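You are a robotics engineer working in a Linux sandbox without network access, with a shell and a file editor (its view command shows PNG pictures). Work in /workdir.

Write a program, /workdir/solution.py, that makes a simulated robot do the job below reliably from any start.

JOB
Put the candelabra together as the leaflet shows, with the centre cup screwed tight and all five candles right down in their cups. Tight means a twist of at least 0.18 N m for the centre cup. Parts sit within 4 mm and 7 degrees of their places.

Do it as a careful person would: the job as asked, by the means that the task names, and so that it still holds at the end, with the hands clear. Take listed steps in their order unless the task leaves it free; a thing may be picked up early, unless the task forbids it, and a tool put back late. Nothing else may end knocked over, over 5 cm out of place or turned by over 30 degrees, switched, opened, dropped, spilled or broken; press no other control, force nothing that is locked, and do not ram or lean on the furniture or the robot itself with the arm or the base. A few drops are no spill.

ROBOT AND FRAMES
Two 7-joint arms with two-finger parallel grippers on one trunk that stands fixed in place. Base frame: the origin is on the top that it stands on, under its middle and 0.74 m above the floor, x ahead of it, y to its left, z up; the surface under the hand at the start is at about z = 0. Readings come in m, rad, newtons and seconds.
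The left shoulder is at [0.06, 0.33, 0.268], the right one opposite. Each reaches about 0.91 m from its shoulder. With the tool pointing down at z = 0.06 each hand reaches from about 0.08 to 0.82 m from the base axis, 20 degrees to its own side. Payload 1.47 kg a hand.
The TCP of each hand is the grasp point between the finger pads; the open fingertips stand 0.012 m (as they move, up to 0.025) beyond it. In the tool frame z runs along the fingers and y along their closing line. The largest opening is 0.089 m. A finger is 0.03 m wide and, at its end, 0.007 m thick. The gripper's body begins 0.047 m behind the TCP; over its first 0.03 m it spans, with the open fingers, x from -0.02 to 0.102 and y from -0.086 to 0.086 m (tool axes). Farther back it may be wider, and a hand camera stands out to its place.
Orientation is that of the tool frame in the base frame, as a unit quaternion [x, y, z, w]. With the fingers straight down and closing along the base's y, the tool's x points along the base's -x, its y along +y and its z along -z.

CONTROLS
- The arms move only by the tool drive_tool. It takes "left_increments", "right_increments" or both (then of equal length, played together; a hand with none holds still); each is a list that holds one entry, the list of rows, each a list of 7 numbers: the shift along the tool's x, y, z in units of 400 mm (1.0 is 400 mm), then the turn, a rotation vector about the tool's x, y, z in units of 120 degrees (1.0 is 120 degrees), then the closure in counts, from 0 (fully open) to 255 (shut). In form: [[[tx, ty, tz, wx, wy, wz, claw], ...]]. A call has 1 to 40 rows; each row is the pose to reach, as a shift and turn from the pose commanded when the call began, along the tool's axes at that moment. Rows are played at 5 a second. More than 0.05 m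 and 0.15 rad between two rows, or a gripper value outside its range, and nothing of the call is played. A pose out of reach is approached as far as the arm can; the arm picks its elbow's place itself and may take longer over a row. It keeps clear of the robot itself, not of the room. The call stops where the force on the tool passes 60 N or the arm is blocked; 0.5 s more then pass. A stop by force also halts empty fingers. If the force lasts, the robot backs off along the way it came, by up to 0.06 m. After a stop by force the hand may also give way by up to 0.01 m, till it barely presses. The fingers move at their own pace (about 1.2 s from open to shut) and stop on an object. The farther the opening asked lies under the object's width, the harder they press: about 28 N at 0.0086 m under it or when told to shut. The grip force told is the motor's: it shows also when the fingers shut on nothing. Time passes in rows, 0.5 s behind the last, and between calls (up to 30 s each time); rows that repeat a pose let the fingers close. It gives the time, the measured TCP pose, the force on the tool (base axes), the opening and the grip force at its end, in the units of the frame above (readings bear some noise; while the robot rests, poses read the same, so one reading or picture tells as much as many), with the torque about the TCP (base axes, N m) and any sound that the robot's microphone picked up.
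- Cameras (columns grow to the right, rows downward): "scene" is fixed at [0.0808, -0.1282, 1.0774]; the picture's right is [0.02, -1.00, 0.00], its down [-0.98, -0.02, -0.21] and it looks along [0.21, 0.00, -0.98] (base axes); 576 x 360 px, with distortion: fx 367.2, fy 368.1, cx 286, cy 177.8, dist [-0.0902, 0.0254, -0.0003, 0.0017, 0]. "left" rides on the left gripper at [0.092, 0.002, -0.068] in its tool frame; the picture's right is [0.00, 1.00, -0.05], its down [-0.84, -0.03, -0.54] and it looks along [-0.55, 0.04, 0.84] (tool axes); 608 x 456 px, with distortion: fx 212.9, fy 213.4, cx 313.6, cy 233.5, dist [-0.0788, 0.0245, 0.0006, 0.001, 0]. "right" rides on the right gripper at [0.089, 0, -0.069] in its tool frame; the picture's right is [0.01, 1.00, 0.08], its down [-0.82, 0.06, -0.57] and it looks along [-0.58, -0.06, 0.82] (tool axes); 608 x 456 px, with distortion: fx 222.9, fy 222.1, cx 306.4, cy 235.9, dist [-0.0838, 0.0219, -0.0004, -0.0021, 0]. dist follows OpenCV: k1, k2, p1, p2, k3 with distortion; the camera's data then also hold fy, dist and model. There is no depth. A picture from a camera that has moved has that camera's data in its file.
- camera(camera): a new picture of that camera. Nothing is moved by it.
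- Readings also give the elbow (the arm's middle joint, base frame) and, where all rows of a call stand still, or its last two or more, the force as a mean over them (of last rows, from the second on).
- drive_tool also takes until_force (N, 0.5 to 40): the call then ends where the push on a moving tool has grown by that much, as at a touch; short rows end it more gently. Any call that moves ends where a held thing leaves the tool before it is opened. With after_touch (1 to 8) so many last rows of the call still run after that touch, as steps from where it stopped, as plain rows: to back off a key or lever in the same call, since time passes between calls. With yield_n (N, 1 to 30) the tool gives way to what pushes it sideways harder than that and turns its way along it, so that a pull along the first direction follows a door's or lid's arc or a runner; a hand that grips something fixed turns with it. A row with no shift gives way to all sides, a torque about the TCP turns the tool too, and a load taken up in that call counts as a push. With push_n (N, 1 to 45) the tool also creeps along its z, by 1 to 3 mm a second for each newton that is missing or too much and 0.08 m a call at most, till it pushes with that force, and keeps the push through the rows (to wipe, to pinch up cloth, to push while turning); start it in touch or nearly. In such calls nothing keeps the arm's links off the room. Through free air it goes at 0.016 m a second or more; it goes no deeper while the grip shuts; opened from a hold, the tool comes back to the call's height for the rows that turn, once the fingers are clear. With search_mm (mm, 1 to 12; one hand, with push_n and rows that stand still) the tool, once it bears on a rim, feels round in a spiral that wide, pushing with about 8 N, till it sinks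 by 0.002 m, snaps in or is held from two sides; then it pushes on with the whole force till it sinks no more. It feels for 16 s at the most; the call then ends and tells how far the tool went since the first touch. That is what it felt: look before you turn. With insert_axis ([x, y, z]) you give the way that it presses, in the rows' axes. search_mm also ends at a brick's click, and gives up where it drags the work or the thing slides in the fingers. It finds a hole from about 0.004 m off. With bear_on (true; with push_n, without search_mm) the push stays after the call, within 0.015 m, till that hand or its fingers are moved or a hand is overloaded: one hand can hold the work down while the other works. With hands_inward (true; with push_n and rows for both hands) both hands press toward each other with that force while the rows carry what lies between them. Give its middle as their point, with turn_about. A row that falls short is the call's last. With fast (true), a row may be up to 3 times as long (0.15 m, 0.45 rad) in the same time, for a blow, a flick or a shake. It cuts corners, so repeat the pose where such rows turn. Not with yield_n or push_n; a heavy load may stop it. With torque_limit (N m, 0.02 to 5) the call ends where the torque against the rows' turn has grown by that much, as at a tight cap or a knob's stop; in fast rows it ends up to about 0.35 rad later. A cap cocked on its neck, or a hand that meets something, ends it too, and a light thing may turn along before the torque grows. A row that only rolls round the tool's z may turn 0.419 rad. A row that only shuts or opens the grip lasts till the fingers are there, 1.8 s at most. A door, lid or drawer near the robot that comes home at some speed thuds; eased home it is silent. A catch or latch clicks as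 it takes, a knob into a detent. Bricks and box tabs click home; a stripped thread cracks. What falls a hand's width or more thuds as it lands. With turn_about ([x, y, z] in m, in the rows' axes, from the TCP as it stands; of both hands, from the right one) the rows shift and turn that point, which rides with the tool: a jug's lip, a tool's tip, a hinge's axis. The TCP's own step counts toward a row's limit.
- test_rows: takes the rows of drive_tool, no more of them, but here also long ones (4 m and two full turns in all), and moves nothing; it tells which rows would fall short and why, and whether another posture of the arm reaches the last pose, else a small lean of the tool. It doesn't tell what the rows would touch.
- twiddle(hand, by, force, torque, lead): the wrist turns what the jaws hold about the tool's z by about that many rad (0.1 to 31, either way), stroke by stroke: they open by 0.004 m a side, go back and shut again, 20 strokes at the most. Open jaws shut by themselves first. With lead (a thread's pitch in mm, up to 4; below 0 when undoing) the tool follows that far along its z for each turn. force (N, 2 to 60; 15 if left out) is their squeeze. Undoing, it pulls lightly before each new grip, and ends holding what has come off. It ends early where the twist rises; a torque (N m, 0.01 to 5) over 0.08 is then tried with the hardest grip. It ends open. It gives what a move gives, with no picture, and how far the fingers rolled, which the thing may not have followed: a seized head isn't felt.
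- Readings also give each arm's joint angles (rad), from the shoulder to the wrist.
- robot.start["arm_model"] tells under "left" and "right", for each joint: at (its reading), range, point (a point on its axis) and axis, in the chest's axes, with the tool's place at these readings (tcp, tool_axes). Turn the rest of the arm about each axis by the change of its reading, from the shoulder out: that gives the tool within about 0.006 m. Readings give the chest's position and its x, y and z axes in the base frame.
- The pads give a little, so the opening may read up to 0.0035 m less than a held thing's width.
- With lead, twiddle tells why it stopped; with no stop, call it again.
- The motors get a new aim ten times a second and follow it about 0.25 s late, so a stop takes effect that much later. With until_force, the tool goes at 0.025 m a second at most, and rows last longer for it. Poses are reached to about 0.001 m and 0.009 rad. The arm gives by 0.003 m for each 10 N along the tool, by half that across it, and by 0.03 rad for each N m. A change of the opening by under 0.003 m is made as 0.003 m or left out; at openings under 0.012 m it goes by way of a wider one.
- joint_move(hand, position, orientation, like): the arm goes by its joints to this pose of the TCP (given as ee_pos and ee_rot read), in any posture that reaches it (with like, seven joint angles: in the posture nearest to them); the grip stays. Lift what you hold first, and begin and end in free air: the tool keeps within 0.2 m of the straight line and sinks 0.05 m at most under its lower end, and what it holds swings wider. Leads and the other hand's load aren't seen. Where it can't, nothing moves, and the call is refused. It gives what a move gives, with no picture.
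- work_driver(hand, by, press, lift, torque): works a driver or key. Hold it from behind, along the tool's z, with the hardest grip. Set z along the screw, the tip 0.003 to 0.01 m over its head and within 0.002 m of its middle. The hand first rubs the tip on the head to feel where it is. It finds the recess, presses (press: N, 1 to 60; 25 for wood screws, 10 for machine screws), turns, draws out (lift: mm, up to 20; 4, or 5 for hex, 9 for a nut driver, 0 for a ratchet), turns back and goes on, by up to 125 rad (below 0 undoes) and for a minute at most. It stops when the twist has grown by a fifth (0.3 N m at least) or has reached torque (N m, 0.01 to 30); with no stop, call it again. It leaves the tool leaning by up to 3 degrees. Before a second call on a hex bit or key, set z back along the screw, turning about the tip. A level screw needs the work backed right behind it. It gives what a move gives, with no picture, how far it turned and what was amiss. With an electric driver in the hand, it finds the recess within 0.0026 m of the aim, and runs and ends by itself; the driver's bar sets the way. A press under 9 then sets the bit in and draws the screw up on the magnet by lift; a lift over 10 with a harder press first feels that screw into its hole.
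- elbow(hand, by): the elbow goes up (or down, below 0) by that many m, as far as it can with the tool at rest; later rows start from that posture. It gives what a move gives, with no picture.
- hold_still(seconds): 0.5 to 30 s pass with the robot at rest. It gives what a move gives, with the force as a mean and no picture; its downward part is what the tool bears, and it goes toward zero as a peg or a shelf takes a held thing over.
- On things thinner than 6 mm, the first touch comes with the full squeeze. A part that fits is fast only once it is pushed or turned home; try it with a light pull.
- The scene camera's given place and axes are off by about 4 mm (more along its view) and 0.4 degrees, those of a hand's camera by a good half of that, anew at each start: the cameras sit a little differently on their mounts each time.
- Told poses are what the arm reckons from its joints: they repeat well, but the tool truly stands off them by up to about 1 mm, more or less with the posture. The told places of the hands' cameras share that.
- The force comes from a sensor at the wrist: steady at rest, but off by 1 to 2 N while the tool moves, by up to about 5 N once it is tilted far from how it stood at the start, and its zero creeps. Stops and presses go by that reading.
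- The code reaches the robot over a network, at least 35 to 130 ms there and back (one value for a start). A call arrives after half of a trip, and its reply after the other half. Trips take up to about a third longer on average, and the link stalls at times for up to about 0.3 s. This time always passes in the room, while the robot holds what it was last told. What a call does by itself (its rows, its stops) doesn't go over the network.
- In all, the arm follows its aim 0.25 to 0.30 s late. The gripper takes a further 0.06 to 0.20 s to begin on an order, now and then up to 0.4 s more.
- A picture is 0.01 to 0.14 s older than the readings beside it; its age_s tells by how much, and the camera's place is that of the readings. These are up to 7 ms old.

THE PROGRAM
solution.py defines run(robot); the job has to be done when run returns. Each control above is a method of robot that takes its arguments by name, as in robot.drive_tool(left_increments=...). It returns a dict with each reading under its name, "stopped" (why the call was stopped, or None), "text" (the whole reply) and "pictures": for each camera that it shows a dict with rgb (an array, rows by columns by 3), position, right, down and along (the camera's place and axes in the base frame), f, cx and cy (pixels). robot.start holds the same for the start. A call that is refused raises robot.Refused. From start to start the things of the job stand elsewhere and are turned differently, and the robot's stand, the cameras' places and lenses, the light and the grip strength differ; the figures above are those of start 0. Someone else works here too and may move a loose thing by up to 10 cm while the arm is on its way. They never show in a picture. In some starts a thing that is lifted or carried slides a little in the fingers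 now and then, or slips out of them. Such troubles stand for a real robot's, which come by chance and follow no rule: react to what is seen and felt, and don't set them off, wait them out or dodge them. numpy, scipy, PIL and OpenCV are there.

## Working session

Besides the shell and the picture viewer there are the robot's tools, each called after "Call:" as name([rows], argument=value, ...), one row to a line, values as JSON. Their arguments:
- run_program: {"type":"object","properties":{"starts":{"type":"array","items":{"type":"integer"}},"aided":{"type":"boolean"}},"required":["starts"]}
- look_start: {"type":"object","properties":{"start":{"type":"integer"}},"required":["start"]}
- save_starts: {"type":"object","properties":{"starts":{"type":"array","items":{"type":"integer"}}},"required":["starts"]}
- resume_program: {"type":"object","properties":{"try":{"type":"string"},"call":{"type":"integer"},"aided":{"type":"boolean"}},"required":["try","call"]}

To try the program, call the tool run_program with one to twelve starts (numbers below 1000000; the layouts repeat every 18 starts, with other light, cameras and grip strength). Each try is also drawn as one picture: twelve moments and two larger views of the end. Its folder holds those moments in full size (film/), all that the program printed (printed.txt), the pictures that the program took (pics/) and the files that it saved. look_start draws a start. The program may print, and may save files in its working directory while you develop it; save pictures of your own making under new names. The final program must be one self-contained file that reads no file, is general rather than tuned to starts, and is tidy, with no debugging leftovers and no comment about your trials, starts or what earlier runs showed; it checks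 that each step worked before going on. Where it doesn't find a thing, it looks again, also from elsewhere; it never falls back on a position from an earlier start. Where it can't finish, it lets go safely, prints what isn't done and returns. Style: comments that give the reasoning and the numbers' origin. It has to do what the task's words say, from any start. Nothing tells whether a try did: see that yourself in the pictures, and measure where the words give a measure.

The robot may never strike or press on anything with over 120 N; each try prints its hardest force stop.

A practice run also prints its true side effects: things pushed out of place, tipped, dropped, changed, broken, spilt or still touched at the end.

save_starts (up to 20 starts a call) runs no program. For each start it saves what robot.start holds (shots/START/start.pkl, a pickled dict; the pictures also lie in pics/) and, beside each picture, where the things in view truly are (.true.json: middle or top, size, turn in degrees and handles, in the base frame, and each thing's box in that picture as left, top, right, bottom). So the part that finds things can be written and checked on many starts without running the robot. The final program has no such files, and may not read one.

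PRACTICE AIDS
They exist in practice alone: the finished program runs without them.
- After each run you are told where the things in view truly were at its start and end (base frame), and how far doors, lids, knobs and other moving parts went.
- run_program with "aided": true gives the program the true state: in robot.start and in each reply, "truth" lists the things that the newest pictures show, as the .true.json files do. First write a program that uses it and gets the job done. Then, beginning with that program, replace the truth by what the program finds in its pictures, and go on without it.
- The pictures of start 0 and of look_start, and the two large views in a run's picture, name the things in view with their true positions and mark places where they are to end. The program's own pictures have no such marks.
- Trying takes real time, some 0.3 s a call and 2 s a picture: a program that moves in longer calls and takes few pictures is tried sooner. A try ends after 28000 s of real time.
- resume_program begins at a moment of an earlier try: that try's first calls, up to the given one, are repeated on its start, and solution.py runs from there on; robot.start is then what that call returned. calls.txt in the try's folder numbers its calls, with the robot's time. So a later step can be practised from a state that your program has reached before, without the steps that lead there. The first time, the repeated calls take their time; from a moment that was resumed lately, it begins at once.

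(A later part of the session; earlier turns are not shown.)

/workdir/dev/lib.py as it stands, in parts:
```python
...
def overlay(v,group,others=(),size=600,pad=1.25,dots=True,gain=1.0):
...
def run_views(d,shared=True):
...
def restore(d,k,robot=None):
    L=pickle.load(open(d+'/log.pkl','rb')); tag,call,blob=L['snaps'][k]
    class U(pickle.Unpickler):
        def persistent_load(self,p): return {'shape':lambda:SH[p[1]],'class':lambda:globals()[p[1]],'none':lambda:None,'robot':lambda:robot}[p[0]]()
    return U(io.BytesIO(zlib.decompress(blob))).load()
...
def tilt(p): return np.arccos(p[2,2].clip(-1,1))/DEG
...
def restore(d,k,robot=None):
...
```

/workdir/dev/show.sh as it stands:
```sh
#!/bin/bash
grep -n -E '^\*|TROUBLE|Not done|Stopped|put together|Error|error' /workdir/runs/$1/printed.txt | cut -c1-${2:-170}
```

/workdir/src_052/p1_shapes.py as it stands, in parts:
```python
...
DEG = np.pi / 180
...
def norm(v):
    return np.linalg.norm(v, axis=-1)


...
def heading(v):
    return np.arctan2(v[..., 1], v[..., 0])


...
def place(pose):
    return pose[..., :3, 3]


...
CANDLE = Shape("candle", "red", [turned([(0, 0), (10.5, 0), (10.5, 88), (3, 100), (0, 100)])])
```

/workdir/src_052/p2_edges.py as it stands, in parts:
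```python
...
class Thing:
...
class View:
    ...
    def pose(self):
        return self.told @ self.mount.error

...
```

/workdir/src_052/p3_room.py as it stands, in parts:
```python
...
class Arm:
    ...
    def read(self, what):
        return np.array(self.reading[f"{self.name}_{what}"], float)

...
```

```bash
cd /workdir && dev/show.sh 053_start1029 | tail -22; cat dev/lib.py | cut -c1-240
```

```text
936:* lower candle True calls 5 off(tool) [ 1.4 -0.7  2.5] (0.1s)
940:* track foot 0.60 err [-0.8 -0.4  0.1] yaw 9.3 tilt 0.0/0 (0.2s)
941:* gauge candle rise -3.9 agree 0.59 err [-2.8 -0.8  0.6] tilt 0.0/2 (0.5s)
942:* ==== advance candle after call 765 [snap 43]
943:* plan #12 candle right slant -12 cost 1.42 from [ 0.19 -0.58  0.  ]/0 to [ 0.33 -0.26  0.17]/0 fit (10.2s)
949:* track candle 0.85 err [ 0.9 -1.3  0.6] tilt 0.0/0 (0.1s)
960:* sight_held candle agree 0.73 moved [-4.2 -0.4  2.5] [-0.5  0.6 -0. ] err [-4.1  0.2 -1.3] tilt 0.7/0 (0.1s)
961:* track foot 0.62 err [-0.3 -0.2  0.1] yaw 9.4 tilt 0.0/0 (0.4s)
973:* lower candle True calls 10 off(tool) [-1.4  1.2 15.5] (0.2s)
977:* track foot 0.61 err [0.5 0.1 0.1] yaw 9.4 tilt 0.0/0 (0.2s)
978:* gauge candle rise -1.6 agree 0.60 err [-0.6 -0.2  0.6] tilt 1.3/0 (0.5s)
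987:* track foot 0.60 err [ 0.9 -0.   0.1] yaw 9.4 tilt 0.0/0 (0.7s)
988:* gauge candle rise -1.0 agree 0.62 err [0.2 0.2 0.6] tilt 0.5/0 (1.7s)
989:* track foot 0.62 err [ 0.9 -0.   0.1] yaw 9.4 tilt 0.0/0 (0.7s)
990:* gauge candle rise -3.5 agree 0.48 err [  1.5  -2.6 -14.1] tilt 9.6/14 (1.7s)
991:* track foot 0.63 err [ 0.9 -0.   0.1] yaw 9.4 tilt 0.0/0 (0.7s)
992:* gauge candle rise -0.8 agree 0.62 err [-0.9  0.   0.6] tilt 0.6/0 (1.7s)
993:* track foot 0.61 err [1.  0.  0.1] yaw 9.4 tilt 0.0/0 (0.7s)
994:* gauge candle rise -0.5 agree 0.68 err [ 0.5 -0.3  0.6] tilt 1.5/2 (1.7s)
995:* track foot 0.60 err [0.9 0.  0.1] yaw 9.4 tilt 0.0/0 (0.7s)
996:* gauge candle rise -0.6 agree 0.65 err [-0.3 -0.4  0.6] tilt 1.4/0 (1.6s)
999:The candelabra is put together.
import sys,glob,pickle,time,os
sys.path.insert(0,'/workdir/dev')
from util import load,sheet,grid
for f in sorted(glob.glob('/workdir/src/p*.py')): exec(compile(open(f).read(),f,'exec'))
np.set_printoptions(suppress=True,precision=2,linewidth=200)
BY={'long branch':LONG,'short branch':SHORT,'spacer bead':BEAD,'drip pan':PAN,'red candle':CANDLE,'centre cup':CUP,'candelabra foot':FOOT}
def view_of(f,mounts):
    p,d=load(f); c=d['cam']; s=d['state']; m=mounts.setdefault(c,Mount())
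    if c=='scene': v=View(p,m)
    else:
        T=shift(s[c+'_ee_pos']); T[:3,:3]=Rotation.from_quat(s[c+'_ee_rot']).as_matrix()
        v=View(p,m,T,s[c+'_opening'])
    v.truth=d['reply'].get('truth'); v.cam=c; return v
def truth_things(tr):
    out=[]
    for t in tr:
        if t['name'] in BY:
            s=BY[t['name']]; out.append(Thing(s,shift([*t['centre'][:2],t['foot_top_z'][0]])@turn(Z,t['yaw']*DEG)))
    return out
def overlay(v,group,others=(),size=600,pad=1.25,dots=True,gain=1.0):
    pts,tg=v.outline(group,others)
    if len(pts)==0: return np.zeros((size,size,3),np.uint8)
    uv=v.project(pts); c=(uv.min(0)+uv.max(0))/2; k=size/(pad*np.ptp(uv,axis=0).max()+4)
    M=np.array([[k,0,size/2-k*c[0]],[0,k,size/2-k*c[1]]])
    im=cv2.warpAffine(v.rgb,M,(size,size),flags=cv2.INTER_CUBIC)
    im=(255*(im/255.)**(0.75)).astype(np.uint8)
    if dots:
        for q in (uv-c)*k+size/2: cv2.circle(im,(int(q[0]*16),int(q[1]*16)),20,(0,255,255),-1,cv2.LINE_AA,4)
    return im
class FakeRobot:
    def __init__(s,start): s.start=start
    def camera(s,camera): return s.start
def start_of(i): return pickle.load(open(f'/workdir/shots/{i}/start.pkl','rb'))
SH={s.name:s for s in BY.values()}
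def run_views(d,shared=True):
    L=pickle.load(open(d+'/log.pkl','rb')); fs=[f for f in sorted(glob.glob(d+'/pics/*.png'),key=lambda f:int(os.path.basename(f).split('_')[0])) if '/000_' not in f and 'scene' not in f]
    fs=fs[-len(L['views']):]
    assert len(fs)==len(L['views']),(len(fs),len(L['views']))
    M={'left':Mount(),'right':Mount()}; V=[]
    for k,(f,e) in enumerate(zip(fs,L['views'])):
        m=M[e['cam']]
        if not shared: m=Mount(); m.error=e['mount']
        v=View(dict(e['pic'],rgb=cv2.imread(f)[:,:,::-1]),m,e['tool'],e['opening']); v.truth=e['truth']; v.cam=e['cam']; v.entry=e; v.index=k; V.append(v)
    return V,M,L
RUNS=[f'/workdir/runs/013_start{i}' for i in range(18,27)]+[f'/workdir/runs/014_start{i}' for i in range(27,36)]
def all_truth(V):
    out=[]
    for v in V:
        for t in v.truth or []:
            if not any(t['name']==o['name'] and norm(np.array(t['centre'])-o['centre'])<0.005 for o in out): out.append(t)
    return out
def true_level(tr): return [t['foot_top_z'][0] for t in tr if t['name']=='candelabra foot'][0]

import io,zlib
def restore(d,k,robot=None):
    L=pickle.load(open(d+'/log.pkl','rb')); tag,call,blob=L['snaps'][k]
    class U(pickle.Unpickler):
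        def persistent_load(self,p): return {'shape':lambda:SH[p[1]],'class':lambda:globals()[p[1]],'none':lambda:None,'robot':lambda:robot}[p[0]]()
    return U(io.BytesIO(zlib.decompress(blob))).load()
def put(arm,pose,q=None):
    q=arm.solve(pose[None])[0][0] if q is None else q
    arm.reading=dict(arm.reading); arm.reading[arm.name+'_ee_pos']=place(pose); arm.reading[arm.name+'_ee_rot']=Rotation.from_matrix(pose[:3,:3]).as_quat(); arm.reading[arm.name+'_joint angles']=q; arm.aim=pose
    if arm.held: arm.held.pose=pose@arm.grip
def map_image(job,k=4):
    H=job.table.heights.reshape(len(job.table.xs),-1)
    ins=(job.table.inset(job.table.cells)>0).reshape(H.shape)
    im=cv2.applyColorMap((H/0.28*255).astype(np.uint8),cv2.COLORMAP_JET); im[~ins]//=3
    im=cv2.resize(im[::-1,::-1],None,fx=k,fy=k,interpolation=0)
    px=lambda p:(int((job.table.ys[-1]-p[1])/0.01*k+k/2),int((job.table.xs[-1]-p[0])/0.01*k+k/2))
    for t in job.things:
        for p in t.cloud: cv2.circle(im,px(p),1,{'red':(0,0,255),'gold':(0,200,255),'silver':(200,200,200)}[t.shape.colour],-1)
    for a in job.arms:
        for b in a.balls(a.read('joint angles')[None])[0]: cv2.circle(im,px(b),int(b[3]*100*k),(255,255,255),1)
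    return im
SL=[0, 12, -12, 22, -22, 32, -32, 41, -41, 52, 62, -62, 90, -90]
def tilt(p): return np.arccos(p[2,2].clip(-1,1))/DEG
def say(r,shape):
    i=(GRASPS[shape]+BY_SOCKET.get(shape,[])).index(r.grasp)
    return '%s hold %d slant %d cost %.2f from %s/%.0f to %s/%.0f %s'%(r.arm.name,i//14,SL[i%14],r.cost,place(r.start),tilt(r.start),place(r.goal) if r.goal is not None else '',tilt(r.goal) if r.goal is not None else 0,r.kind or '')
def snaps(d): return [(k,s[0]) for k,s in enumerate(pickle.load(open(d+'/log.pkl','rb'))['snaps'])]
_restore=restore
def restore(d,k,robot=None):
    job,x=_restore(d,k,robot)
    t=job.table
    if not hasattr(t,'shoulders'):
        t.shoulders=np.array([a.shoulder for a in job.arms]); t.bases=(t.shoulders+spun(.11*X,Z,8)).reshape(-1,3)
        bare = ndimage.binary_opening((t.heights == 0).reshape(len(t.xs), -1), np.ones((4, 4)))
        t.edges=ConvexHull(np.vstack([t.cells[bare.ravel()], t.bases])[:, :2]).equations
    if not hasattr(t,'leaflet'): t.place_leaflet()
    for a in job.arms:
        if not hasattr(a,'tried'): a.tried=[]
    return job,x

def slant(g): return round(np.arctan2(g.tool[2,0],-g.tool[2,2])/DEG)
def say(r,shape=None):
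    return '%s slant %d cost %.2f from %s/%.0f to %s/%.0f %s'%(r.arm.name,slant(r.grasp),r.cost,place(r.start),tilt(r.start),place(r.goal) if r.goal is not None else '',tilt(r.goal) if r.goal is not None else 0,r.kind or '')
```

```bash
cd /workdir && cat src/p2_edges.py
```

```text
# ---------------------------------------------------------------------------
# The hand, as boxes in the tool frame
# ---------------------------------------------------------------------------

WIDEST = 0.0888


def fingertip(opening):
    """How far the fingertips stand beyond the TCP: they swing on 55 mm links."""
    return np.sqrt(0.055 ** 2 - (opening / 2 - 0.009) ** 2) - 0.0297


def hand_boxes(opening):
    """Low and high corners; the first six boxes are the fingers."""
    half, tip = opening / 2, fingertip(opening)
    finger = np.array([[(-0.016, half, tip - 0.036), (0.016, half + 0.012, tip)],
                       [(-0.016, half - 0.003, tip - 0.05), (0.016, half + 0.024, tip - 0.036)],
                       [(-0.016, half - 0.003, -0.09), (0.016, half + 0.04, tip - 0.05)]])
    body = [[(-0.029, -0.052, -0.15), (0.029, 0.052, -0.047)],
            [(-0.04, -0.045, -0.29), (0.04, 0.045, -0.14)],  # wrist
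            [(0.07, -0.016, -0.1), (0.112, 0.016, -0.06)],  # camera
            [(0.03, -0.006, -0.13), (0.08, 0.006, -0.085)],  # its bracket
            [(-0.055, -0.016, -0.12), (-0.03, 0.016, -0.084)]]  # the box on the hand's back
    return np.concatenate([finger, np.sort(finger * (1, -1, 1), axis=1), body])


# ---------------------------------------------------------------------------
# Pictures, and fitting the shapes to their edges. Polished metal takes any
# colour from its surroundings, so places are measured by edges alone.
# ---------------------------------------------------------------------------

class Thing:
    def __init__(self, shape, pose):
        self.shape, self.pose = shape, pose

    @property
    def middle(self):
        return carry(self.pose, self.shape.middle)

    @property
    def cloud(self):
        return carry(self.pose, self.shape.cloud)


class Mount:
    """How a camera truly sits against its told pose."""

    def __init__(self):
        self.error = np.eye(4)


def sample(image, pixels):
    count = pixels.size // 2
    sheet = np.resize(pixels.astype(np.float32), (count // 512 + 1, 512, 2))  # OpenCV takes at most 32767 rows
    values = cv2.remap(image, sheet, None, cv2.INTER_LINEAR).reshape(sheet.size // 2, -1)
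    return values[:count].reshape(pixels.shape[:-1] + image.shape[2:])


class View:
    def __init__(self, picture, mount, tool=None, opening=WIDEST):
        self.rgb = np.ascontiguousarray(picture["rgb"], np.uint8)
        self.mount, self.tool, self.opening = mount, tool, opening
        self.told = shift(picture["position"])
        axes = np.transpose([picture["right"], picture["down"], picture["along"]])
        self.told[:3, :3] = Rotation.from_matrix(axes).as_matrix()
        self.focal = np.array([picture["f"], picture.get("fy", picture["f"])])
        self.centre = np.array([picture["cx"], picture["cy"]])
        self.dist = np.array(picture.get("dist", np.zeros(5)), float)
        self.size = np.array(self.rgb.shape[1::-1])
        self.focus, self.scope = np.zeros(3), np.inf
        self.load = None  # the thing that the hand held when it took the picture

    def near(self, point, reach):
        """The same picture, in which only the edges near a point count."""
        view = copy.copy(self)
        view.focus, view.scope = point, reach
        return view

    def carried(self, tool):
        """The same picture as if taken with the hand at that pose, which holds true for what is in the hand."""
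        view = copy.copy(self)
        view.tool, view.told = tool, tool @ inv(self.tool) @ self.told
        return view

    @property
    def pose(self):
        return self.told @ self.mount.error

    @property
    def eye(self):
        return place(self.pose)

    def project(self, points):
        return self.pixels(carry(inv(self.pose), points))

    def pixels(self, local):
        x, y = np.moveaxis(local[..., :2] / local[..., 2:].clip(1e-3, None), -1, 0)
        k1, k2, p1, p2, k3 = self.dist
        # Beyond the picture's corner the lens formula would fold back.
        rr = np.minimum(x * x + y * y, 1.5 * ((self.centre / self.focal) ** 2).sum())
        bulge = 1 + rr * (k1 + rr * (k2 + rr * k3)) + 2 * (p1 * y + p2 * x).clip(-0.1, 0.1)
        return np.stack([x * bulge + p2 * rr, y * bulge + p1 * rr], -1) * self.focal + self.centre

    def slopes(self, points):
        """Pixels that each point moves for a metre along x, y and z."""
        return (self.project(points[:, None] + 1e-5 * np.eye(3)) - self.project(points)[:, None]) / 1e-5

    def frames(self, pixels, margin=4):
        return ((pixels > margin) & (pixels < self.size - 1 - margin)).all(-1)

    def shows(self, points):
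        """Which points are in a hand's picture and not behind its fingers."""
        boxes, back = hand_boxes(self.opening)[:7, :, None], inv(self.tool)
        enter, leave = cross_box(carry(back, points), carry(back, self.eye), boxes[:, 0] - MM, boxes[:, 1] + MM)
        return self.frames(self.project(points)) & (enter >= leave).all(0)

    def outline(self, group, others=()):
        """Points and tangents of those edges of a group of things that this camera can see."""
        found = []
        for thing in group:
            shape = thing.shape
            sight = unit(carry(inv(thing.pose), self.eye) - shape.points)[:, None]
            facing = (shape.normals * sight).sum(-1)
            # Silver shows a line, too, where what it mirrors changes from the cloth to the room.
            rising = (2 * facing[..., None] * shape.normals - sight) @ thing.pose[2, :3] > -0.15
            tone = (facing > 0) * (1 + rising * (shape.colour == "silver"))
            shown = (tone[:, 0] != tone[:, 1]) | (shape.crease & (tone[:, 0] > 0))
            # Sight lines start a cell off the surface, else the part would hide its own edges.
            proud = shape.points[shown] + 1.2 * MM * unit(shape.normals[shown].sum(1))
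            found.append((carry(thing.pose, shape.points[shown]), shape.tangents[shown] @ thing.pose[:3, :3].T,
                          carry(thing.pose, proud)))
        points, tangents, proud = map(np.concatenate, zip(*found))
        seen = self.shows(points) & (norm(points - self.focus) < self.scope)
        for thing in {*group, *others, self.load} - {None}:
            back = inv(thing.pose)
            seen[seen] = ~thing.shape.blocks(carry(back, proud[seen]), carry(back, self.eye))
        return points[seen], tangents[seen]

    def across(self, points, tangents):
        """Unit normals of edges in the picture."""
        return unit((self.slopes(points) * tangents[..., None]).sum(1))[:, ::-1] * (1, -1)

    @cached_property
    def grain(self):
        """Per pixel the doubled angle of the edge there as a vector: of length 1 on a clear edge, 0 on cloth."""
        image = cv2.GaussianBlur(np.log(self.rgb.astype(np.float32) + 25), (0, 0), 0.7)
        gx, gy = (cv2.Sobel(image, -1, *order, scale=1 / 8) for order in ((1, 0), (0, 1)))
        power = (gx * gx + gy * gy).sum(2)
        noise = 8 * np.median(power) + 2e-4
        return np.dstack([(gx * gx - gy * gy).sum(2), 2 * (gx * gy).sum(2)]) / (power + noise)[..., None]

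    @cached_property
    def tints(self):
        """Per pixel the logs of red over green, of green over blue, and of green."""
        red, green, blue = np.moveaxis(np.log(cv2.GaussianBlur(self.rgb.astype(np.float32), (0, 0), 1.2) + 4), 2, 0)
        return np.dstack([red - green, green - blue, green])

    @cached_property
    def cloth(self):
        """Where the picture shows bare cloth: wide, smooth, and green against the rest of this picture."""
        redness, yellowness, brightness = np.moveaxis(self.tints, 2, 0)
        smooth = norm(cv2.GaussianBlur(self.grain, (0, 0), 1)) < 0.3
        greenest = np.percentile(redness[smooth], 10)
        sure = smooth & (redness < greenest + 0.05)
        # Sheen greys the cloth, hence the loose bound; a greenish wall is brighter or yellower.
        like = (smooth & (redness < greenest / 2 + 0.1) & (brightness < np.median(brightness[sure]) + 0.6)
                & (yellowness < np.median(yellowness[sure]) + 0.2))
        patches = ndimage.label(ndimage.binary_opening(like, np.ones((3, 3))))[0]
        return (np.bincount(patches.ravel())[patches] > like.size / 100) & (patches > 0)

    def find_edges(self, pixels, normals, reach):
        """The likeliest edge within reach pixels along each normal, and its weight."""
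        steps = span(reach + 1.5, 0.5)
        along = normals[:, None, ::-1] * (1, -1)
        image = cv2.GaussianBlur(self.rgb.astype(np.float32), (0, 0), 0.6)
        probes = pixels[:, None] + steps[:, None] * normals[:, None]
        line = sum(sample(image, probes + side * along) for side in (-1, 0, 1)) / 3
        rise = norm(line[:, 2:] - line[:, :-2])
        before, here, after = rise[:, :-2], rise[:, 1:-1], rise[:, 2:]
        offsets = steps[2:-2] + 0.25 * (before - after) / np.minimum(before - 2 * here + after, -1e-6)
        contrast = here / (norm(line[:, 2:-2]) + 40)
        strength = (here >= before) * (here >= after) * contrast ** 2 / (contrast ** 2 + 0.05 ** 2)
        best = np.arange(len(pixels)), (strength * contrast ** 0.3 * np.exp(-(offsets / reach) ** 2)).argmax(1)
        return pixels + offsets[best].clip(-reach - 1, reach + 1)[:, None] * normals, strength[best]


def agreement(group, views, motions=np.eye(4)[None], others=(), blur=0.0, most=250):
    """For each motion of the group, how well its edges lie on like edges of the pictures: 0 by chance, 1 at best."""
    total, count = np.zeros(len(motions)), np.zeros(len(motions))
    for view in views:
        points, tangents = view.outline(group, others)
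        stride = len(points) // most + 1
        points, tangents = points[::stride], tangents[::stride]
        if len(points) < 10:
            continue
        moved = carry(motions, points)
        pixels = view.project(moved)
        tx, ty = np.moveaxis(unit(view.project(carry(motions, points + 1e-4 * tangents)) - pixels), -1, 0)
        grain = sample(cv2.GaussianBlur(view.grain, (0, 0), blur) if blur else view.grain, pixels)
        total += (grain[..., 0] * (ty * ty - tx * tx) - grain[..., 1] * 2 * tx * ty).sum(1)
        count += len(points)
    return total / np.maximum(count, 30)


def refine(group, views, slack, others=(), frame=None, mount=None, reaches=(4, 2.5, 1.5, 1.5)):
    """Move a group rigidly onto the pictures' edges by robust least squares.

    slack is how far it may be off: three shifts and three turns in the given frame (by default upright,
    at its middle). With a mount, that camera's error is solved for as well.
    """
    frame = shift(group[0].middle) if frame is None else frame
    slack = np.r_[slack, np.array([3 * MM] * 3 + [0.3 * DEG] * 3) * bool(mount)] + 1e-9
    moved = np.zeros(12)
    for reach in reaches:
        rows, gaps, weights = [], [], []
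        for view in views:
            points, tangents = view.outline(group, others)
            if len(points) == 0:
                continue
            pixels, normals = view.project(points), view.across(points, tangents)
            edges, weight = view.find_edges(pixels, normals, reach)
            pull = (view.slopes(points) * normals[:, None]).sum(-1)
            twists = [np.hstack([pull @ f[:3, :3], np.cross(points - place(f), pull) @ f[:3, :3]])
                      for f in (frame, view.pose)]
            rows.append(np.hstack([twists[0], -twists[1] * (view.mount is mount)]) * slack)
            gaps.append(((edges - pixels) * normals).sum(1))
            weights.append(weight)
        if not rows:
            return
        rows, gaps, weights = map(np.concatenate, (rows, gaps, weights))
        step = np.zeros(12)
        for scale in (0.8, 0.5, 0.35, 0.35):
            weighted = rows.T * weights / (1 + ((gaps - rows @ step) / (scale * reach)) ** 2)
            step = np.linalg.solve(weighted @ rows + np.eye(12), weighted @ gaps - moved)
        moved += step
        step = step * slack
        motion = frame @ shift(step[:3]) @ turn(step[3:6]) @ inv(frame)
        frame = shift(carry(motion, place(frame)) - place(frame)) @ frame
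        for thing in group:
            thing.pose = motion @ thing.pose
        if mount:
            mount.error = mount.error @ shift(step[6:9]) @ turn(step[9:])
```

```bash
cd /workdir && cat > dev/t_cocked.py <<'EOF'
exec(open('dev/lib.py').read())
d='runs/053_start1029'
V,M,L=run_views(d,shared=False)
job,seat=restore(d,39)
part=seat.part
print(seat.part.shape.name, place(seat.pose), tilt(part.pose))
ims=[]
for k in (139,140,143,144,145,160,161,162):
    v=V[k]
    for t in v.truth:
        if t['name']=='red candle' and norm(np.array(t['centre'])[:2]-(0.435,-0.215))<0.04: print(k,{a:b for a,b in t.items() if a not in('box',)})
        if t['name'] in ('long branch','candelabra foot'): print(k,t['name'],t['centre'],t['yaw'],t['tilt'])
    g=Thing(CANDLE,part.pose) if k>140 else [Thing(CANDLE,p) for n,p,h in v.entry['things'] if h][0]
    ims.append(overlay(v,[g],[t for t in job.things if t is not part],size=400,pad=2))
print('foot yaw est',heading(job.foot.pose[:3,0])/DEG)
cv2.imwrite('view/a.png',np.vstack([np.hstack(ims[:4]),np.hstack(ims[4:])])[:,:,::-1])
EOF
python3 dev/t_cocked.py
```

```text
candle [ 0.45 -0.22  0.12] 10.270497205030248
139 long branch [0.337, -0.264, 0.115] -153.0 0
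139 {'name': 'red candle', 'centre': [0.422, -0.237, 0.221], 'size': [0.021, 0.021, 0.1], 'yaw': -158.0, 'tilt': 2, 'foot_top_z': [0.17, 0.271]}
139 candelabra foot [0.337, -0.264, 0.08] -152.0 0
140 long branch [0.337, -0.264, 0.115] -153.0 0
140 {'name': 'red candle', 'centre': [0.461, -0.191, 0.221], 'size': [0.021, 0.021, 0.1], 'yaw': -158.0, 'tilt': 2, 'foot_top_z': [0.17, 0.271]}
140 candelabra foot [0.337, -0.264, 0.08] -152.0 0
143 long branch [0.335, -0.254, 0.115] -163.0 0
143 {'name': 'red candle', 'centre': [0.438, -0.214, 0.18], 'size': [0.021, 0.021, 0.1], 'yaw': -160.0, 'tilt': 13, 'foot_top_z': [0.128, 0.232]}
143 candelabra foot [0.336, -0.254, 0.08] -162.0 0
144 long branch [0.335, -0.254, 0.115] -163.0 0
144 {'name': 'red candle', 'centre': [0.438, -0.214, 0.18], 'size': [0.021, 0.021, 0.1], 'yaw': -160.0, 'tilt': 13, 'foot_top_z': [0.128, 0.232]}
144 candelabra foot [0.336, -0.254, 0.08] -162.0 0
145 long branch [0.335, -0.254, 0.115] -163.0 0
145 {'name': 'red candle', 'centre': [0.438, -0.214, 0.18], 'size': [0.021, 0.021, 0.1], 'yaw': -160.0, 'tilt': 13, 'foot_top_z': [0.128, 0.232]}
145 candelabra foot [0.336, -0.254, 0.08] -162.0 0
160 long branch [0.328, -0.259, 0.115] -162.0 0
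160 {'name': 'red candle', 'centre': [0.432, -0.214, 0.18], 'size': [0.021, 0.021, 0.1], 'yaw': -159.0, 'tilt': 14, 'foot_top_z': [0.129, 0.232]}
160 candelabra foot [0.328, -0.259, 0.08] -161.0 0
161 long branch [0.328, -0.259, 0.115] -162.0 0
161 {'name': 'red candle', 'centre': [0.432, -0.214, 0.18], 'size': [0.021, 0.021, 0.1], 'yaw': -159.0, 'tilt': 14, 'foot_top_z': [0.129, 0.232]}
161 candelabra foot [0.328, -0.259, 0.08] -161.0 0
162 long branch [0.328, -0.259, 0.115] -162.0 0
162 {'name': 'red candle', 'centre': [0.432, -0.214, 0.18], 'size': [0.021, 0.021, 0.1], 'yaw': -159.0, 'tilt': 14, 'foot_top_z': [0.129, 0.232]}
162 candelabra foot [0.328, -0.259, 0.08] -161.0 0
foot yaw est -151.4024964515747
```

View /workdir/view/a.png

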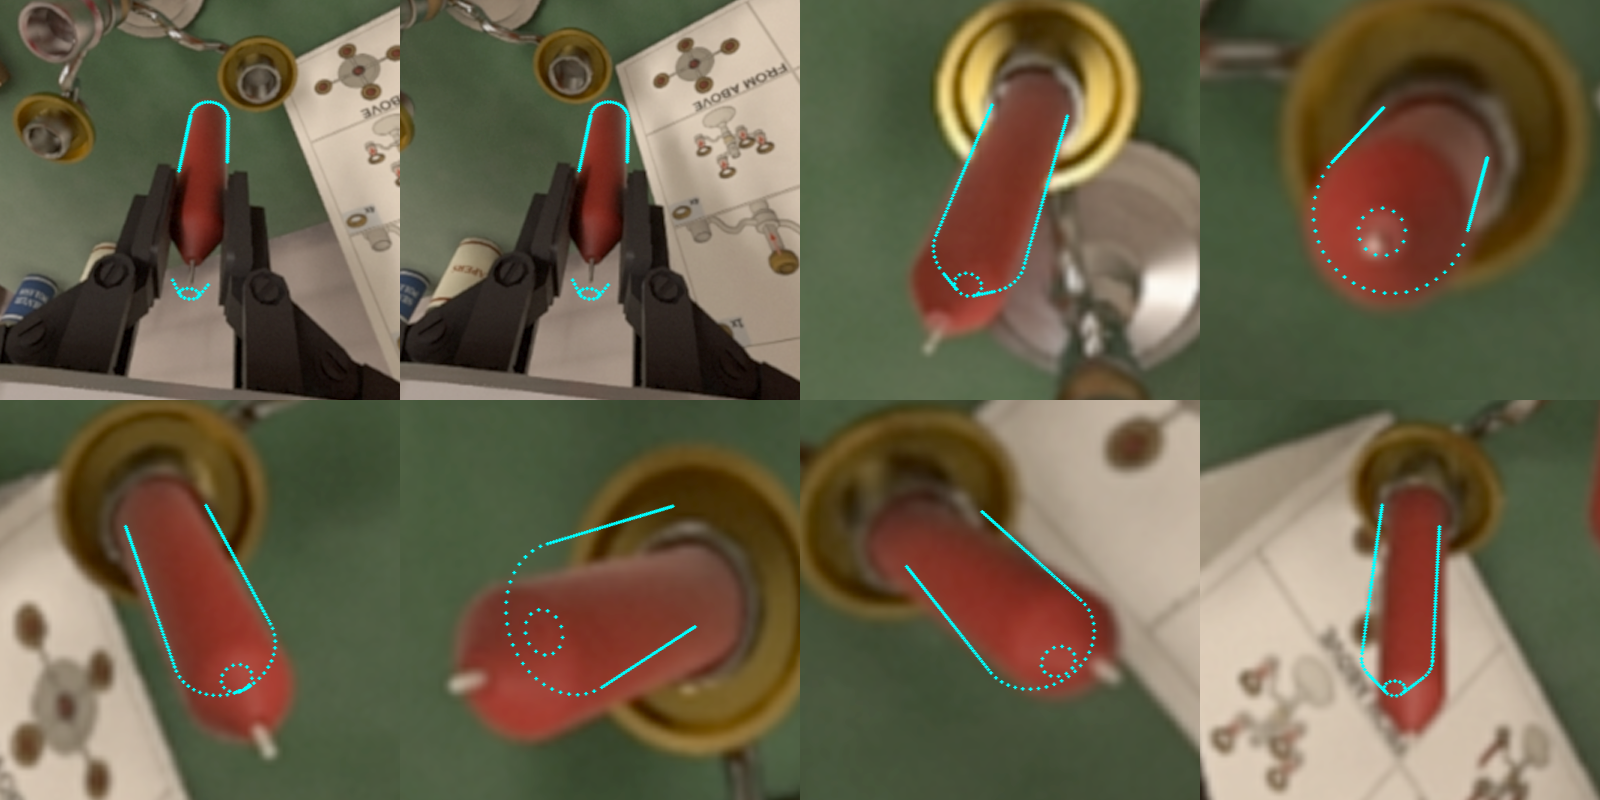

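```bash
cd /workdir && cat src/p5_look.py
```

```text
# ---------------------------------------------------------------------------
# Looking round
# ---------------------------------------------------------------------------

KIT = {LONG: 1, SHORT: 1, PAN: 4, BEAD: 1, CANDLE: 5, CUP: 1}
BRANCHES = (LONG, SHORT)
# The least agreement at which a part counts as seen: well over half of what it gives in its true place.
SEEN = {FOOT: 0.3, LONG: 0.3, SHORT: 0.3, PAN: 0.5, BEAD: 0.42, CANDLE: 0.47, CUP: 0.28}
STUD_TOP = 0.161


def upright(thing):
    return thing.pose[2, 2] > 0.9


def round_from_above(thing):
    return thing.shape not in BRANCHES and abs(thing.pose[2, 2]) > 0.9


def plumb(arm, point):
    """The tool at that point, straight down and rolled as it is now."""
    return shift(point) @ turn(Z, heading(arm.pose[:3, 1]) - np.pi / 2) @ DOWN


class Lookout(Planner):
    """Finds the parts and keeps their places up to date."""

    def __init__(self, robot):
        super().__init__(robot)
        self.foot, self.built = None, []  # built: the foot and all that is on it

    def look_round(self):
        """Roll each hand on the spot, to learn how far the table extends before the arms go anywhere."""
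        for arm in self.arms:
            start = arm.pose
            for roll in (110 * DEG, -110 * DEG):
                with contextlib.suppress(NoWay):
                    self.travel(arm, start @ turn(Z, roll), yielding=True)
                    self.table.carve(arm.look())

    def survey(self, again):
        """Pictures of the whole table; each time again they are taken from another side."""
        views, bearing = [], again * 2.1 if again else None
        for arm in self.arms[::-1]:
            for row, y in enumerate((0.09, 0.29, 0.5)):
                for x in (0.58, 0.38, 0.18)[::(-1) ** row]:
                    point = np.array([x, np.sign(arm.shoulder[1]) * y, self.table.level])
                    if self.table.inset(point) > 0:
                        view = self.look_at(point, 0.4, [arm], bearing)
                        views.append(view or self.look_at(point, 0.45, None, bearing))
        self.table.place_leaflet()
        return [view for view in views if view]

    def circle(self, point, distances, arms=None):
        """Pictures of a point from all round, one for each distance."""
        views = (self.look_at(point, distance, arms, 2 * np.pi * index / len(distances))
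                 for index, distance in enumerate(distances))
        return [view for view in views if view]

    def identify(self, thing):
        """Tell from close by how a part lies, and how well it agrees then."""
        shape, others = thing.shape, [t for t in self.things if t is not thing]
        close = max(0.2, 2 * shape.radius)
        views = self.circle(thing.middle, [close] * 3) or self.circle(thing.middle, [close + 0.1] * 3)
        # A branch's line is plain from afar; for the small parts every heading is tried.
        stride, swing = (np.pi, 6 * DEG) if shape in BRANCHES else (60 * DEG, 30 * DEG)
        fits = []
        for rest, period in RESTS[shape] if views else ():
            for yaw in heading(thing.pose[:3, 0]) + np.arange(0, period or 1, stride):
                pose = shift(thing.middle) @ turn(Z, yaw) @ rest @ shift(-shape.middle)
                guess = Thing(shape, rested(shape, pose, self.table.level))
                # Unlikely rests have to fit clearly better: on its head (but for a flat pan), or leaning on
                # something (but for a candle, which falls beside its block).
                doubt = 0.06 * (rest is INVERTED and shape is not PAN)
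                fits.append((track([guess], views, others, 0.024, swing * bool(period)), doubt, copy.copy(guess)))
                if shape is not FOOT and fits[-1][0] > 0.4 * max(fit[0] for fit in fits):
                    fits.append((prop_up(guess, views, others), doubt + 0.1 * (shape is not CANDLE), guess))
        possible = [(score, doubt, guess.pose) for score, doubt, guess in fits
                    if guess.cloud[:, 2].min() > self.table.level - 3 * MM and not pierces(guess, others)
                    and (shape.colour == "silver" or has_its_colour(guess, views))]  # silver mirrors what is near
        score, _, thing.pose = max(possible, key=lambda fit: fit[0] - fit[1], default=(0, 0, thing.pose))
        return score

    def find(self, wanted, views, fallen=False):
        """Those parts of the wanted shapes that the pictures show; they join the known things."""
        plan, found = Plan(self.table, views, self.things), []
        for shape in (shape for shape in (FOOT, *KIT) if shape in wanted):
            count, refuted = wanted.count(shape), []
            for score, thing in candidates(shape, plan, views, self.things):
                if count == 0 or len(refuted) == 4:
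                    break
                # A fallen part may lie on one of another kind.
                rivals = refuted + [t for t in self.things if t.shape is shape or not fallen]
                if score < SEEN[shape] / 3 or hugs(thing, rivals):
                    continue
                proposal = copy.copy(thing)
                self.things.append(thing)
                if fallen or shape is CUP or score < SEEN[shape] or not upright(thing):
                    score = self.identify(thing)
                elif shape is CANDLE:  # the holes of its block end 4 mm above the table
                    thing.pose = shift(4 * MM * Z) @ thing.pose
                if score < SEEN[shape] + 0.15 * hugs(thing, self.things):
                    self.things.remove(thing)
                    refuted.append(proposal)
                else:
                    self.table.claim(thing)
                    found.append(thing)
                    count -= 1
        return found

    def has_strayed(self, thing, views):
        """Whether the pictures show that a thing is gone from its place. If it was only nudged, they are followed."""
        shown, others, nudged = clearest(thing, views, 4), [t for t in self.things if t is not thing], copy.copy(thing)
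        if len(shown) < 2:
            return False
        score = track([nudged], shown, others, 0.012, 0 if round_from_above(thing) else 0.012 / thing.shape.radius)
        if score > SEEN[thing.shape] and apart(nudged.pose, thing.pose) > 5 * MM:
            thing.pose = nudged.pose
        return score < 0.8 * SEEN[thing.shape]

    def find_again(self, thing):
        """The pose of a thing that isn't where it was: look close by first, then all over the table."""
        last = thing.middle * (1, 1, 0) + self.table.level * Z
        for attempt in range(4):
            # While the hands look for it, it stays among the obstacles.
            views = self.survey(attempt - 1) if attempt else self.circle(last, [0.42] * 4)
            # In falling, it may have knocked others out of place.
            lost = [thing] + [t for t in self.things if t not in self.built + [thing]
                              and (attempt or norm(t.middle - last) < 0.3) and self.has_strayed(t, views)]
            everything, poses = self.things, {}
            self.things = [t for t in everything if t not in lost + self.built * (thing is self.foot)]
            try:
                found = self.find([t.shape for t in lost], views, fallen=thing is not self.foot)
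            finally:
                self.things = everything
            pairs = itertools.product(lost, found)
            for old, new in sorted(pairs, key=lambda pair: norm(pair[0].middle - pair[1].middle)):
                if old.shape is new.shape and old not in poses and new in found:
                    poses[old] = new.pose
                    found.remove(new)
            for stray in lost[1:]:
                stray.pose = poses.get(stray, stray.pose)
            if thing in poses:
                return poses[thing]
        raise Hopeless(f"the {thing.shape.name} is nowhere to be seen")

    def sight_post(self, views):
        """Find which way the foot's square post faces."""
        post = [view.near(carry(self.foot.pose, 0.125 * Z), 0.03) for view in views]
        poses = self.foot.pose @ turn(Z, np.arange(-45, 45, 3) * DEG)
        scores = [agreement([Thing(FOOT, pose)], post)[0] for pose in poses]
        self.foot.pose = poses[ndimage.gaussian_filter1d(scores, 1, mode="wrap").argmax()]
        refine([self.foot], post, [0, 0, 0, 0, 0, 2 * DEG], reaches=(2, 1.5))

    def circle_post(self, arms=None):
        """Five sides, so that each picture sees the square at another angle."""
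        return self.circle(carry(self.foot.pose, 0.13 * Z), (0.22, 0.15, 0.22, 0.15, 0.22), arms)

    def feel_level(self, arm):
        """Touch the foot's stud with the shut fingers: that gives the table's level."""
        over = plumb(arm, carry(self.foot.pose, (STUD_TOP + fingertip(0)) * Z))
        self.travel(arm, shift(0.02 * Z) @ over)
        arm.open_to(0)
        touched = arm.feel(shift(-0.008 * Z) @ over, 2, step=MM)
        level = place(arm.pose)[2] - fingertip(0) - STUD_TOP
        arm.move(shift(0.03 * Z) @ over)
        if not touched:
            raise Trouble("the foot's stud is not where it was seen")
        self.table.level, self.foot.pose = level, rested(FOOT, self.foot.pose, level)

    def calibrate(self):
        """Learn how each hand's camera sits, from pictures all round the foot."""
        foot, taken = self.foot, []
        for arm in sorted(self.arms, key=lambda arm: norm(arm.shoulder - foot.middle)):
            arm.mount.error = np.eye(4)
            views = self.circle_post([arm])
            if len(views) < 2:
                continue
            seek([foot], views, 0.012)
            for _ in range(2):
                refine([foot], views, [5 * MM, 5 * MM, 5 * MM * (not taken), 0, 0, 0],
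                       mount=arm.mount, reaches=(5, 3, 2, 1.5))
                if not taken:
                    self.sight_post(views)
            if min(agreement([foot], [view])[0] for view in views) < SEEN[FOOT]:
                raise Trouble("the foot can't be made out clearly")
            if not taken:
                self.feel_level(arm)
                refine([foot], views, [2 * MM, 2 * MM, 0, 0, 0, 0], mount=arm.mount)
            taken += views
        self.sight_post(taken)

    def missing(self):
        return list((collections.Counter(KIT) - collections.Counter(t.shape for t in self.things)).elements())

    def take_stock(self):
        """Find the foot, calibrate on it, then find the other parts."""
        views = [arm.first_view for arm in self.arms]
        self.look_round()
        for again in range(4):
            with contextlib.suppress(Trouble):
                views = self.survey(again) + views * (again == 0)
                if not self.built:
                    self.things = []
                    for self.foot in self.find([FOOT], views):
                        self.calibrate()
                        self.built = [self.foot]
                if self.built and len(self.missing()) == len(self.find(self.missing(), views)):
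                    return
        raise Hopeless("not found: " + ", ".join(shape.name for shape in (self.missing() if self.built else [FOOT])))

    def sight_stand(self, views):
        """Bring the place of the foot and all on it up to date. Tells whether it is still about there."""
        if not views:
            return False
        before = [thing.pose for thing in self.built]
        seek(self.built, views, 0.012, others=self.things)
        for thing in self.built:
            if thing.shape in BRANCHES:  # each has 6 degrees of play to either side on the post
                group = [thing] + [t for t in self.built if abs(carry(inv(thing.pose), t.middle)[0]) > 0.05]
                swings = about(thing.middle, turn(Z, span(14 * DEG, 0.5 * DEG)))
                best = swings[agreement(group, views, swings, self.things, blur=1).argmax()]
                for member in group:
                    member.pose = best @ member.pose
                refine(group, views, [0, 0, 0, 0, 0, DEG], self.things, reaches=(2.5, 1.5))
        if track(self.built, views, self.things, 0, DEG * (len(self.built) > 1)) > SEEN[FOOT]:
            return True
        for thing, pose in zip(self.built, before):
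            thing.pose = pose
        return False

    def regain_stand(self):
        """Make sure of the stand's place after a mishap, which may have shifted or turned it."""
        if self.sight_stand(self.circle(self.foot.middle, [0.35] * 2)):
            return
        motion = shift(place(self.find_again(self.foot)) - place(self.foot.pose))
        for thing in self.built:
            thing.pose = motion @ thing.pose
        bare = len(self.built) == 1
        views = self.circle_post() if bare else self.circle(self.foot.middle, [0.35] * 3)
        if views:
            track(self.built, views, self.things, 0.004, 0 if bare else np.pi)
        if not self.sight_stand(views):
            raise Trouble("the foot can't be made out clearly")
        if bare:
            self.sight_post(views)
```

```bash
cd /workdir && cat dev/held_data.py dev/held_eval.py | cut -c1-260; cat dev/lowers.py | cut -c1-200; ls dev; df -h . | tail -1; ls -d runs/*/log.pkl | cut -d/ -f2 | cut -d_ -f1 | uniq -c | tr '\n' ' '
```

```text
exec(open('dev/lib.py').read())
NAME={v:k for k,v in BY.items()}
out=[]
for d in sorted(glob.glob('runs/*')):
    n=int(d.split('/')[1][:3])
    if n not in (21,23,24,27,28,33,43,44,51) or not os.path.exists(d+'/log.pkl'): continue
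    L=pickle.load(open(d+'/log.pkl','rb')); E=L['views']
    fs=[f for f in sorted(glob.glob(d+'/pics/*.png'),key=lambda f:int(os.path.basename(f).split('_')[0])) if '/000_' not in f and 'scene' not in f][-len(E):]
    if len(fs)!=len(E): print('skip',d,len(fs),len(E)); continue
    k=0
    while k<len(E):
        h=[(n_,p) for n_,p,hh in E[k].get('things',[]) if hh]
        if not h: k+=1; continue
        ks=[k]
        if k+1<len(E) and any(hh for _,_,hh in E[k+1]['things']) and E[k+1]['call']-E[k]['call']<=4 and E[k+1]['cam']==E[k]['cam']: ks.append(k+1)
        e=E[ks[-1]]; nm,p=[(n_,p) for n_,p,hh in e['things'] if hh][0]; t=Thing(SH[nm],p)
        c=[x for x in e['truth'] or [] if x['name']==NAME[t.shape]]
        if c:
            x=min(c,key=lambda x:norm(t.middle-x['centre']))
            out.append(dict(run=d,ks=ks,files=[fs[i] for i in ks],entries=[E[i] for i in ks],shape=nm,grip=inv(e['tool'])@p,true=x,off=e['tool'][:3,:3].T@(x['centre']-t.middle)))
        k=ks[-1]+1
pickle.dump(out,open('dev/held.pkl','wb'))
print(len(out))
for nm in SH:
    o=[x for x in out if x['shape']==nm]
    if not o: continue
    a=np.array([x['off'] for x in o])*1000
    print(nm,len(o),'median',np.median(a,0),'mad',np.median(abs(a-np.median(a,0)),0)*1.48)
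    for x in o:
        if norm(x['off']-np.median(a,0)/1000)>0.0032 or (2<x['true']['tilt']<20): print('   ',x['run'][5:],x['ks'],x['off']*1000,x['true']['tilt'],'slant %.0f'%tilt(x['grip']@DOWN))
exec(open('dev/lib.py').read())
D=pickle.load(open('dev/held.pkl','rb'))
def views_of(x):
    V=[]
    for f,e in zip(x['files'],x['entries']):
        m=Mount(); m.error=e['mount']
        V.append(View(dict(e['pic'],rgb=cv2.imread(f)[:,:,::-1]),m,e['tool'],e['opening']))
    return V
def rebased(V):
    out=[]
    for v in V:
        w=copy.copy(v); w.told=V[-1].tool@inv(v.tool)@v.told; w.tool=V[-1].tool; out.append(w)
    return out
def old(shape,grip,views):
    tool, thing = views[-1].tool, Thing(shape, views[-1].tool @ grip)
    pads, swivel = tool @ shift(0.015 * Z), 3 * DEG * (thing.shape in BRANCHES)
    x, z, pitch, yaw = lattice(span(6 * MM, 1.5 * MM), np.arange(-3, 13, 1.5) * MM, span(8 * DEG, 4 * DEG), span(2 * swivel, 2 * DEG)).T
    motions = pads @ shift(np.c_[x, 0 * x, z]) @ turn(Y, pitch) @ turn(Z, yaw) @ inv(pads)
    slid = Thing(thing.shape, motions[agreement([thing], views, motions, blur=1.5).argmax()] @ thing.pose)
    refine([thing], views, [MM, MM, 0, DEG, 2 * DEG, swivel], frame=pads)
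    refine([slid], views, [MM, MM, MM, DEG, 2 * DEG, swivel], frame=pads)
    a,b=agreement([thing], views)[0],agreement([slid], views)[0]
    return (slid if b>a+0.04 else thing).pose,(a,b,thing.pose,slid.pose)
def evaluate(methods,sel,name):
    R=[]
    for x in D:
        if not sel(x): continue
        V=views_of(x); shape=SH[x['shape']]
        for v in V: v.grain
        R.append((x,{k:f(shape,x['grip'],V) for k,f in methods.items()}))
    pickle.dump(R,open('/tmp/held_%s.pkl'%name,'wb')); return R
def errors(x,pose):
    t=Thing(SH[x['shape']],pose); T=x['entries'][-1]['tool']; c=np.array(x['true']['centre'])
    F=turn(Z,heading(T[:3,1])-np.pi/2)[:3,:3]
    base=(place(pose)-c)@F; return np.array([base[0]*1000,base[1]*1000,(t.middle-c)[2]*1000,tilt(pose)])
def report(R,show=True):
    for nm in SH:
        r=[q for q in R if q[0]['shape']==nm and q[0]['true']['tilt']<=1]
        if not r: continue
        for k in r[0][1]:
            E=np.array([errors(x,o[k][0]) for x,o in r]); med=np.median(E,0)
            bad=(norm(E[:,:2]-med[:2])>3)|(abs(E[:,2]-med[2])>2.5)|(E[:,3]>4.5)
            print('%-13s %-8s n %d med %s sd %s bad %d'%(nm,k,len(r),med,E.std(0),bad.sum()))
            if show:
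                for (x,o),e,b in zip(r,E,bad):
                    if b: print('        ',x['run'][5:],x['ks'],e.round(1),'true off',(x['off']*1000).round(1),np.round(o[k][1][:2],2))
def new(shape,grip,views,px=0.01,pp=0.01,pz=0.002,step=0.02,zs=0,pitch_slack=2,blur=1.5,zr=(-12,21)):
    tool, thing = views[-1].tool, Thing(shape, views[-1].tool @ grip)
    pads, swivel = tool @ shift(0.015 * Z), 3 * DEG * (thing.shape in BRANCHES)
    x, z, pitch, yaw = lattice(span(6 * MM, 1.5 * MM), np.arange(*zr, 1) * MM, span(9 * DEG, 3 * DEG), span(2 * swivel, 2 * DEG)).T
    motions = shift(-z[:,None]*Z) @ pads @ shift(x[:,None]*X) @ turn(Y, pitch) @ turn(Z, yaw) @ inv(pads)
    s=agreement([thing], views, motions, blur=blur)
    pen=px*abs(x)/MM+pp*abs(pitch)/DEG+pz*abs(z)/MM+step*(z!=0)
    k=(s-pen).argmax()
    thing.pose = motions[k] @ thing.pose
    refine([thing], views, [MM, MM, zs*MM, DEG, pitch_slack * DEG, swivel], frame=pads)
    return thing.pose,(s[pen==0].max(),s[k])
def new2(shape,grip,views,ph=0.01,pp=0.02,pz=0.005,zs=0.5,pitch_slack=1,blur=1.5):
    tool, thing = views[-1].tool, Thing(shape, views[-1].tool @ grip)
    pads, swivel = tool @ shift(0.015 * Z), 3 * DEG * (thing.shape in BRANCHES)
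    x, z, pitch, yaw = lattice(span(6 * MM, 1.5 * MM), np.arange(-9, 22, 1.5) * MM, span(9 * DEG, 3 * DEG), span(2 * swivel, 2 * DEG)).T
    motions = pads @ shift(np.c_[x, 0 * x, z]) @ turn(Y, pitch) @ turn(Z, yaw) @ inv(pads)
    s=agreement([thing], views, motions, blur=blur)
    w=np.c_[x,0*x,z]@tool[:3,:3].T
    pen=norm(w*(ph,ph,pz))/MM+pp*abs(pitch)/DEG
    k=(s*np.exp(-pen)).argmax()
    thing.pose = motions[k] @ thing.pose
    refine([thing], views, [MM, MM, zs*MM, DEG, pitch_slack * DEG, swivel], frame=pads)
    return thing.pose,(s[pen==0].max(),s[k])
def report(R,show=True,xy=3,z=2.5):
    for nm in SH:
        r=[q for q in R if q[0]['shape']==nm and q[0]['true']['tilt']<=1]
        if not r: continue
        for k in r[0][1]:
            E=np.array([errors(x,o[k][0]) for x,o in r]); med=np.median(E,0)
            bad=(norm(E[:,:2]-med[:2])>xy)|(abs(E[:,2]-med[2])>z)|(E[:,3]>4.5)
            print('%-13s %-8s n %d med %s sd %s bad %d'%(nm,k,len(r),med,E.std(0),bad.sum()))
            if show and k!='none':
                for (x,o),e,b in zip(r,E,bad):
                    if b: print('        ',x['run'][5:],x['ks'],e.round(1),'true off',(x['off']*1000).round(1),np.round(o[k][1][:2],2))
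def new3(shape,grip,views,ph=0.02,pp=0.02,pz=0.01,ps=1):
    tool, thing = views[-1].tool, Thing(shape, views[-1].tool @ grip)
    pads, swivel = tool @ shift(0.015 * Z), 3 * DEG * (thing.shape in BRANCHES)
    x, z, pitch, yaw = lattice(span(6 * MM, 1.5 * MM), np.arange(-6, 16, 1.5) * MM, span(8 * DEG, 4 * DEG), span(2 * swivel, 2 * DEG)).T
    motions = pads @ shift(np.c_[x, 0 * x, z]) @ turn(Y, pitch) @ turn(Z, yaw) @ inv(pads)
    s=agreement([thing], views, motions, blur=1.5)
    w=np.c_[x,0*x,z]@tool[:3,:3].T
    out={}
    for name,(pz_,zs) in dict(p=(pz/len(views),1),q=(pz/len(views),0.5)).items():
        pen=norm(w*(ph,ph,pz_))/MM+pp*abs(pitch)/DEG
        k=(s-pen).argmax(); slid=Thing(shape,motions[k] @ thing.pose)
        refine([slid], views, [MM, MM, zs*MM, DEG, ps * DEG, swivel], frame=pads)
        out[name]=slid.pose,(s[pen==0].max(),s[k])
    pen=norm(w*(ph,ph,0))/MM+pp*abs(pitch)/DEG
    k=(s-pen).argmax(); slid=Thing(shape,motions[k] @ thing.pose)
    refine([slid], views, [MM, MM, MM, DEG, ps * DEG, swivel], frame=pads)
    refine([thing], views, [MM, MM, 0, DEG, ps * DEG, swivel], frame=pads)
    a,b=agreement([thing],views,np.array([np.eye(4),slid.pose@inv(thing.pose)]))
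    out['r']=(slid if b>a+0.02+norm(slid.middle-thing.middle)*5 else thing).pose,(a,b)
    return out
def evaluate3(f,sel,name):
    R=[(x,f(SH[x['shape']],x['grip'],rebased(views_of(x)))) for x in D if sel(x)]
    pickle.dump(R,open('/tmp/held_%s.pkl'%name,'wb')); return R
import re,sys
for d in sys.argv[2:]:
    print('==',d); seq=[]
    for l in open(d+'/printed.txt'):
        m=re.match(r'\s+\[\d+\] (\S*)<lower\S* . \[(.*?)\].* F \[(.*?)\]',l)
        if m: seq.append(('s' if 'went since' in l else m[1][0],[float(x) for x in m[2].split()],float(m[3].split()[2])))
        if l.startswith('* lower'):
            show=sys.argv[1] in l
            if show: print('  ',l.split()[2][:5],' '.join('%s%.1f/%.0fN'%(k,p[2]-seq[-1][1][2],f) for k,p,f in seq),l[l.index('off'):].split(' (')[0].replace('(tool)',''),end=' ')
            seq=[]
        elif l.startswith('* gauge') and 'show' in dir() and show: print(' '.join(l.split()[2:])[:64]); show=False
base0.py
brief.sh
build.sh
build_inject.sh
cal1.py
cal2.py
centre.py
centre2.py
ctx.sh
cupyaw.py
drift.py
edit.py
final_048.py
final_052.py
fix5.npy
grasps.sh
held.pkl
held_data.py
held_eval.py
inject.py
leaf.py
lib.py
log.py
lowers.py
mc.py
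pattern.py
pics.py
pr.sh
resume.py
show.sh
slips.py
smoke.py
smoke2.py
span.sh
t_brace.py
t_brace2.py
t_cocked.py
t_held.py
t_panside.py
t_rad.py
test_find.py
test_id.py
test_rank.py
test_seats.py
test_seats2.py
tight.py
troubles.sh
util.py
x_invert.py
x_ledge.py
x_one.py
x_tight.py
/dev/vda        252G   11G   71G  14% /
      2 009       1 010       1 011       1 012       9 013       9 014       1 015       1 016       2 017       1 018       1 019       2 020      12 021       1 022      12 023      12 024      12 027      12 028       1 029       1 030       1 031       1 032      12 033       1 036       1 037       1 038       1 039       1 040       1 041       1 042      12 043      12 044       1 047       8 051       1 052      12 053 
```

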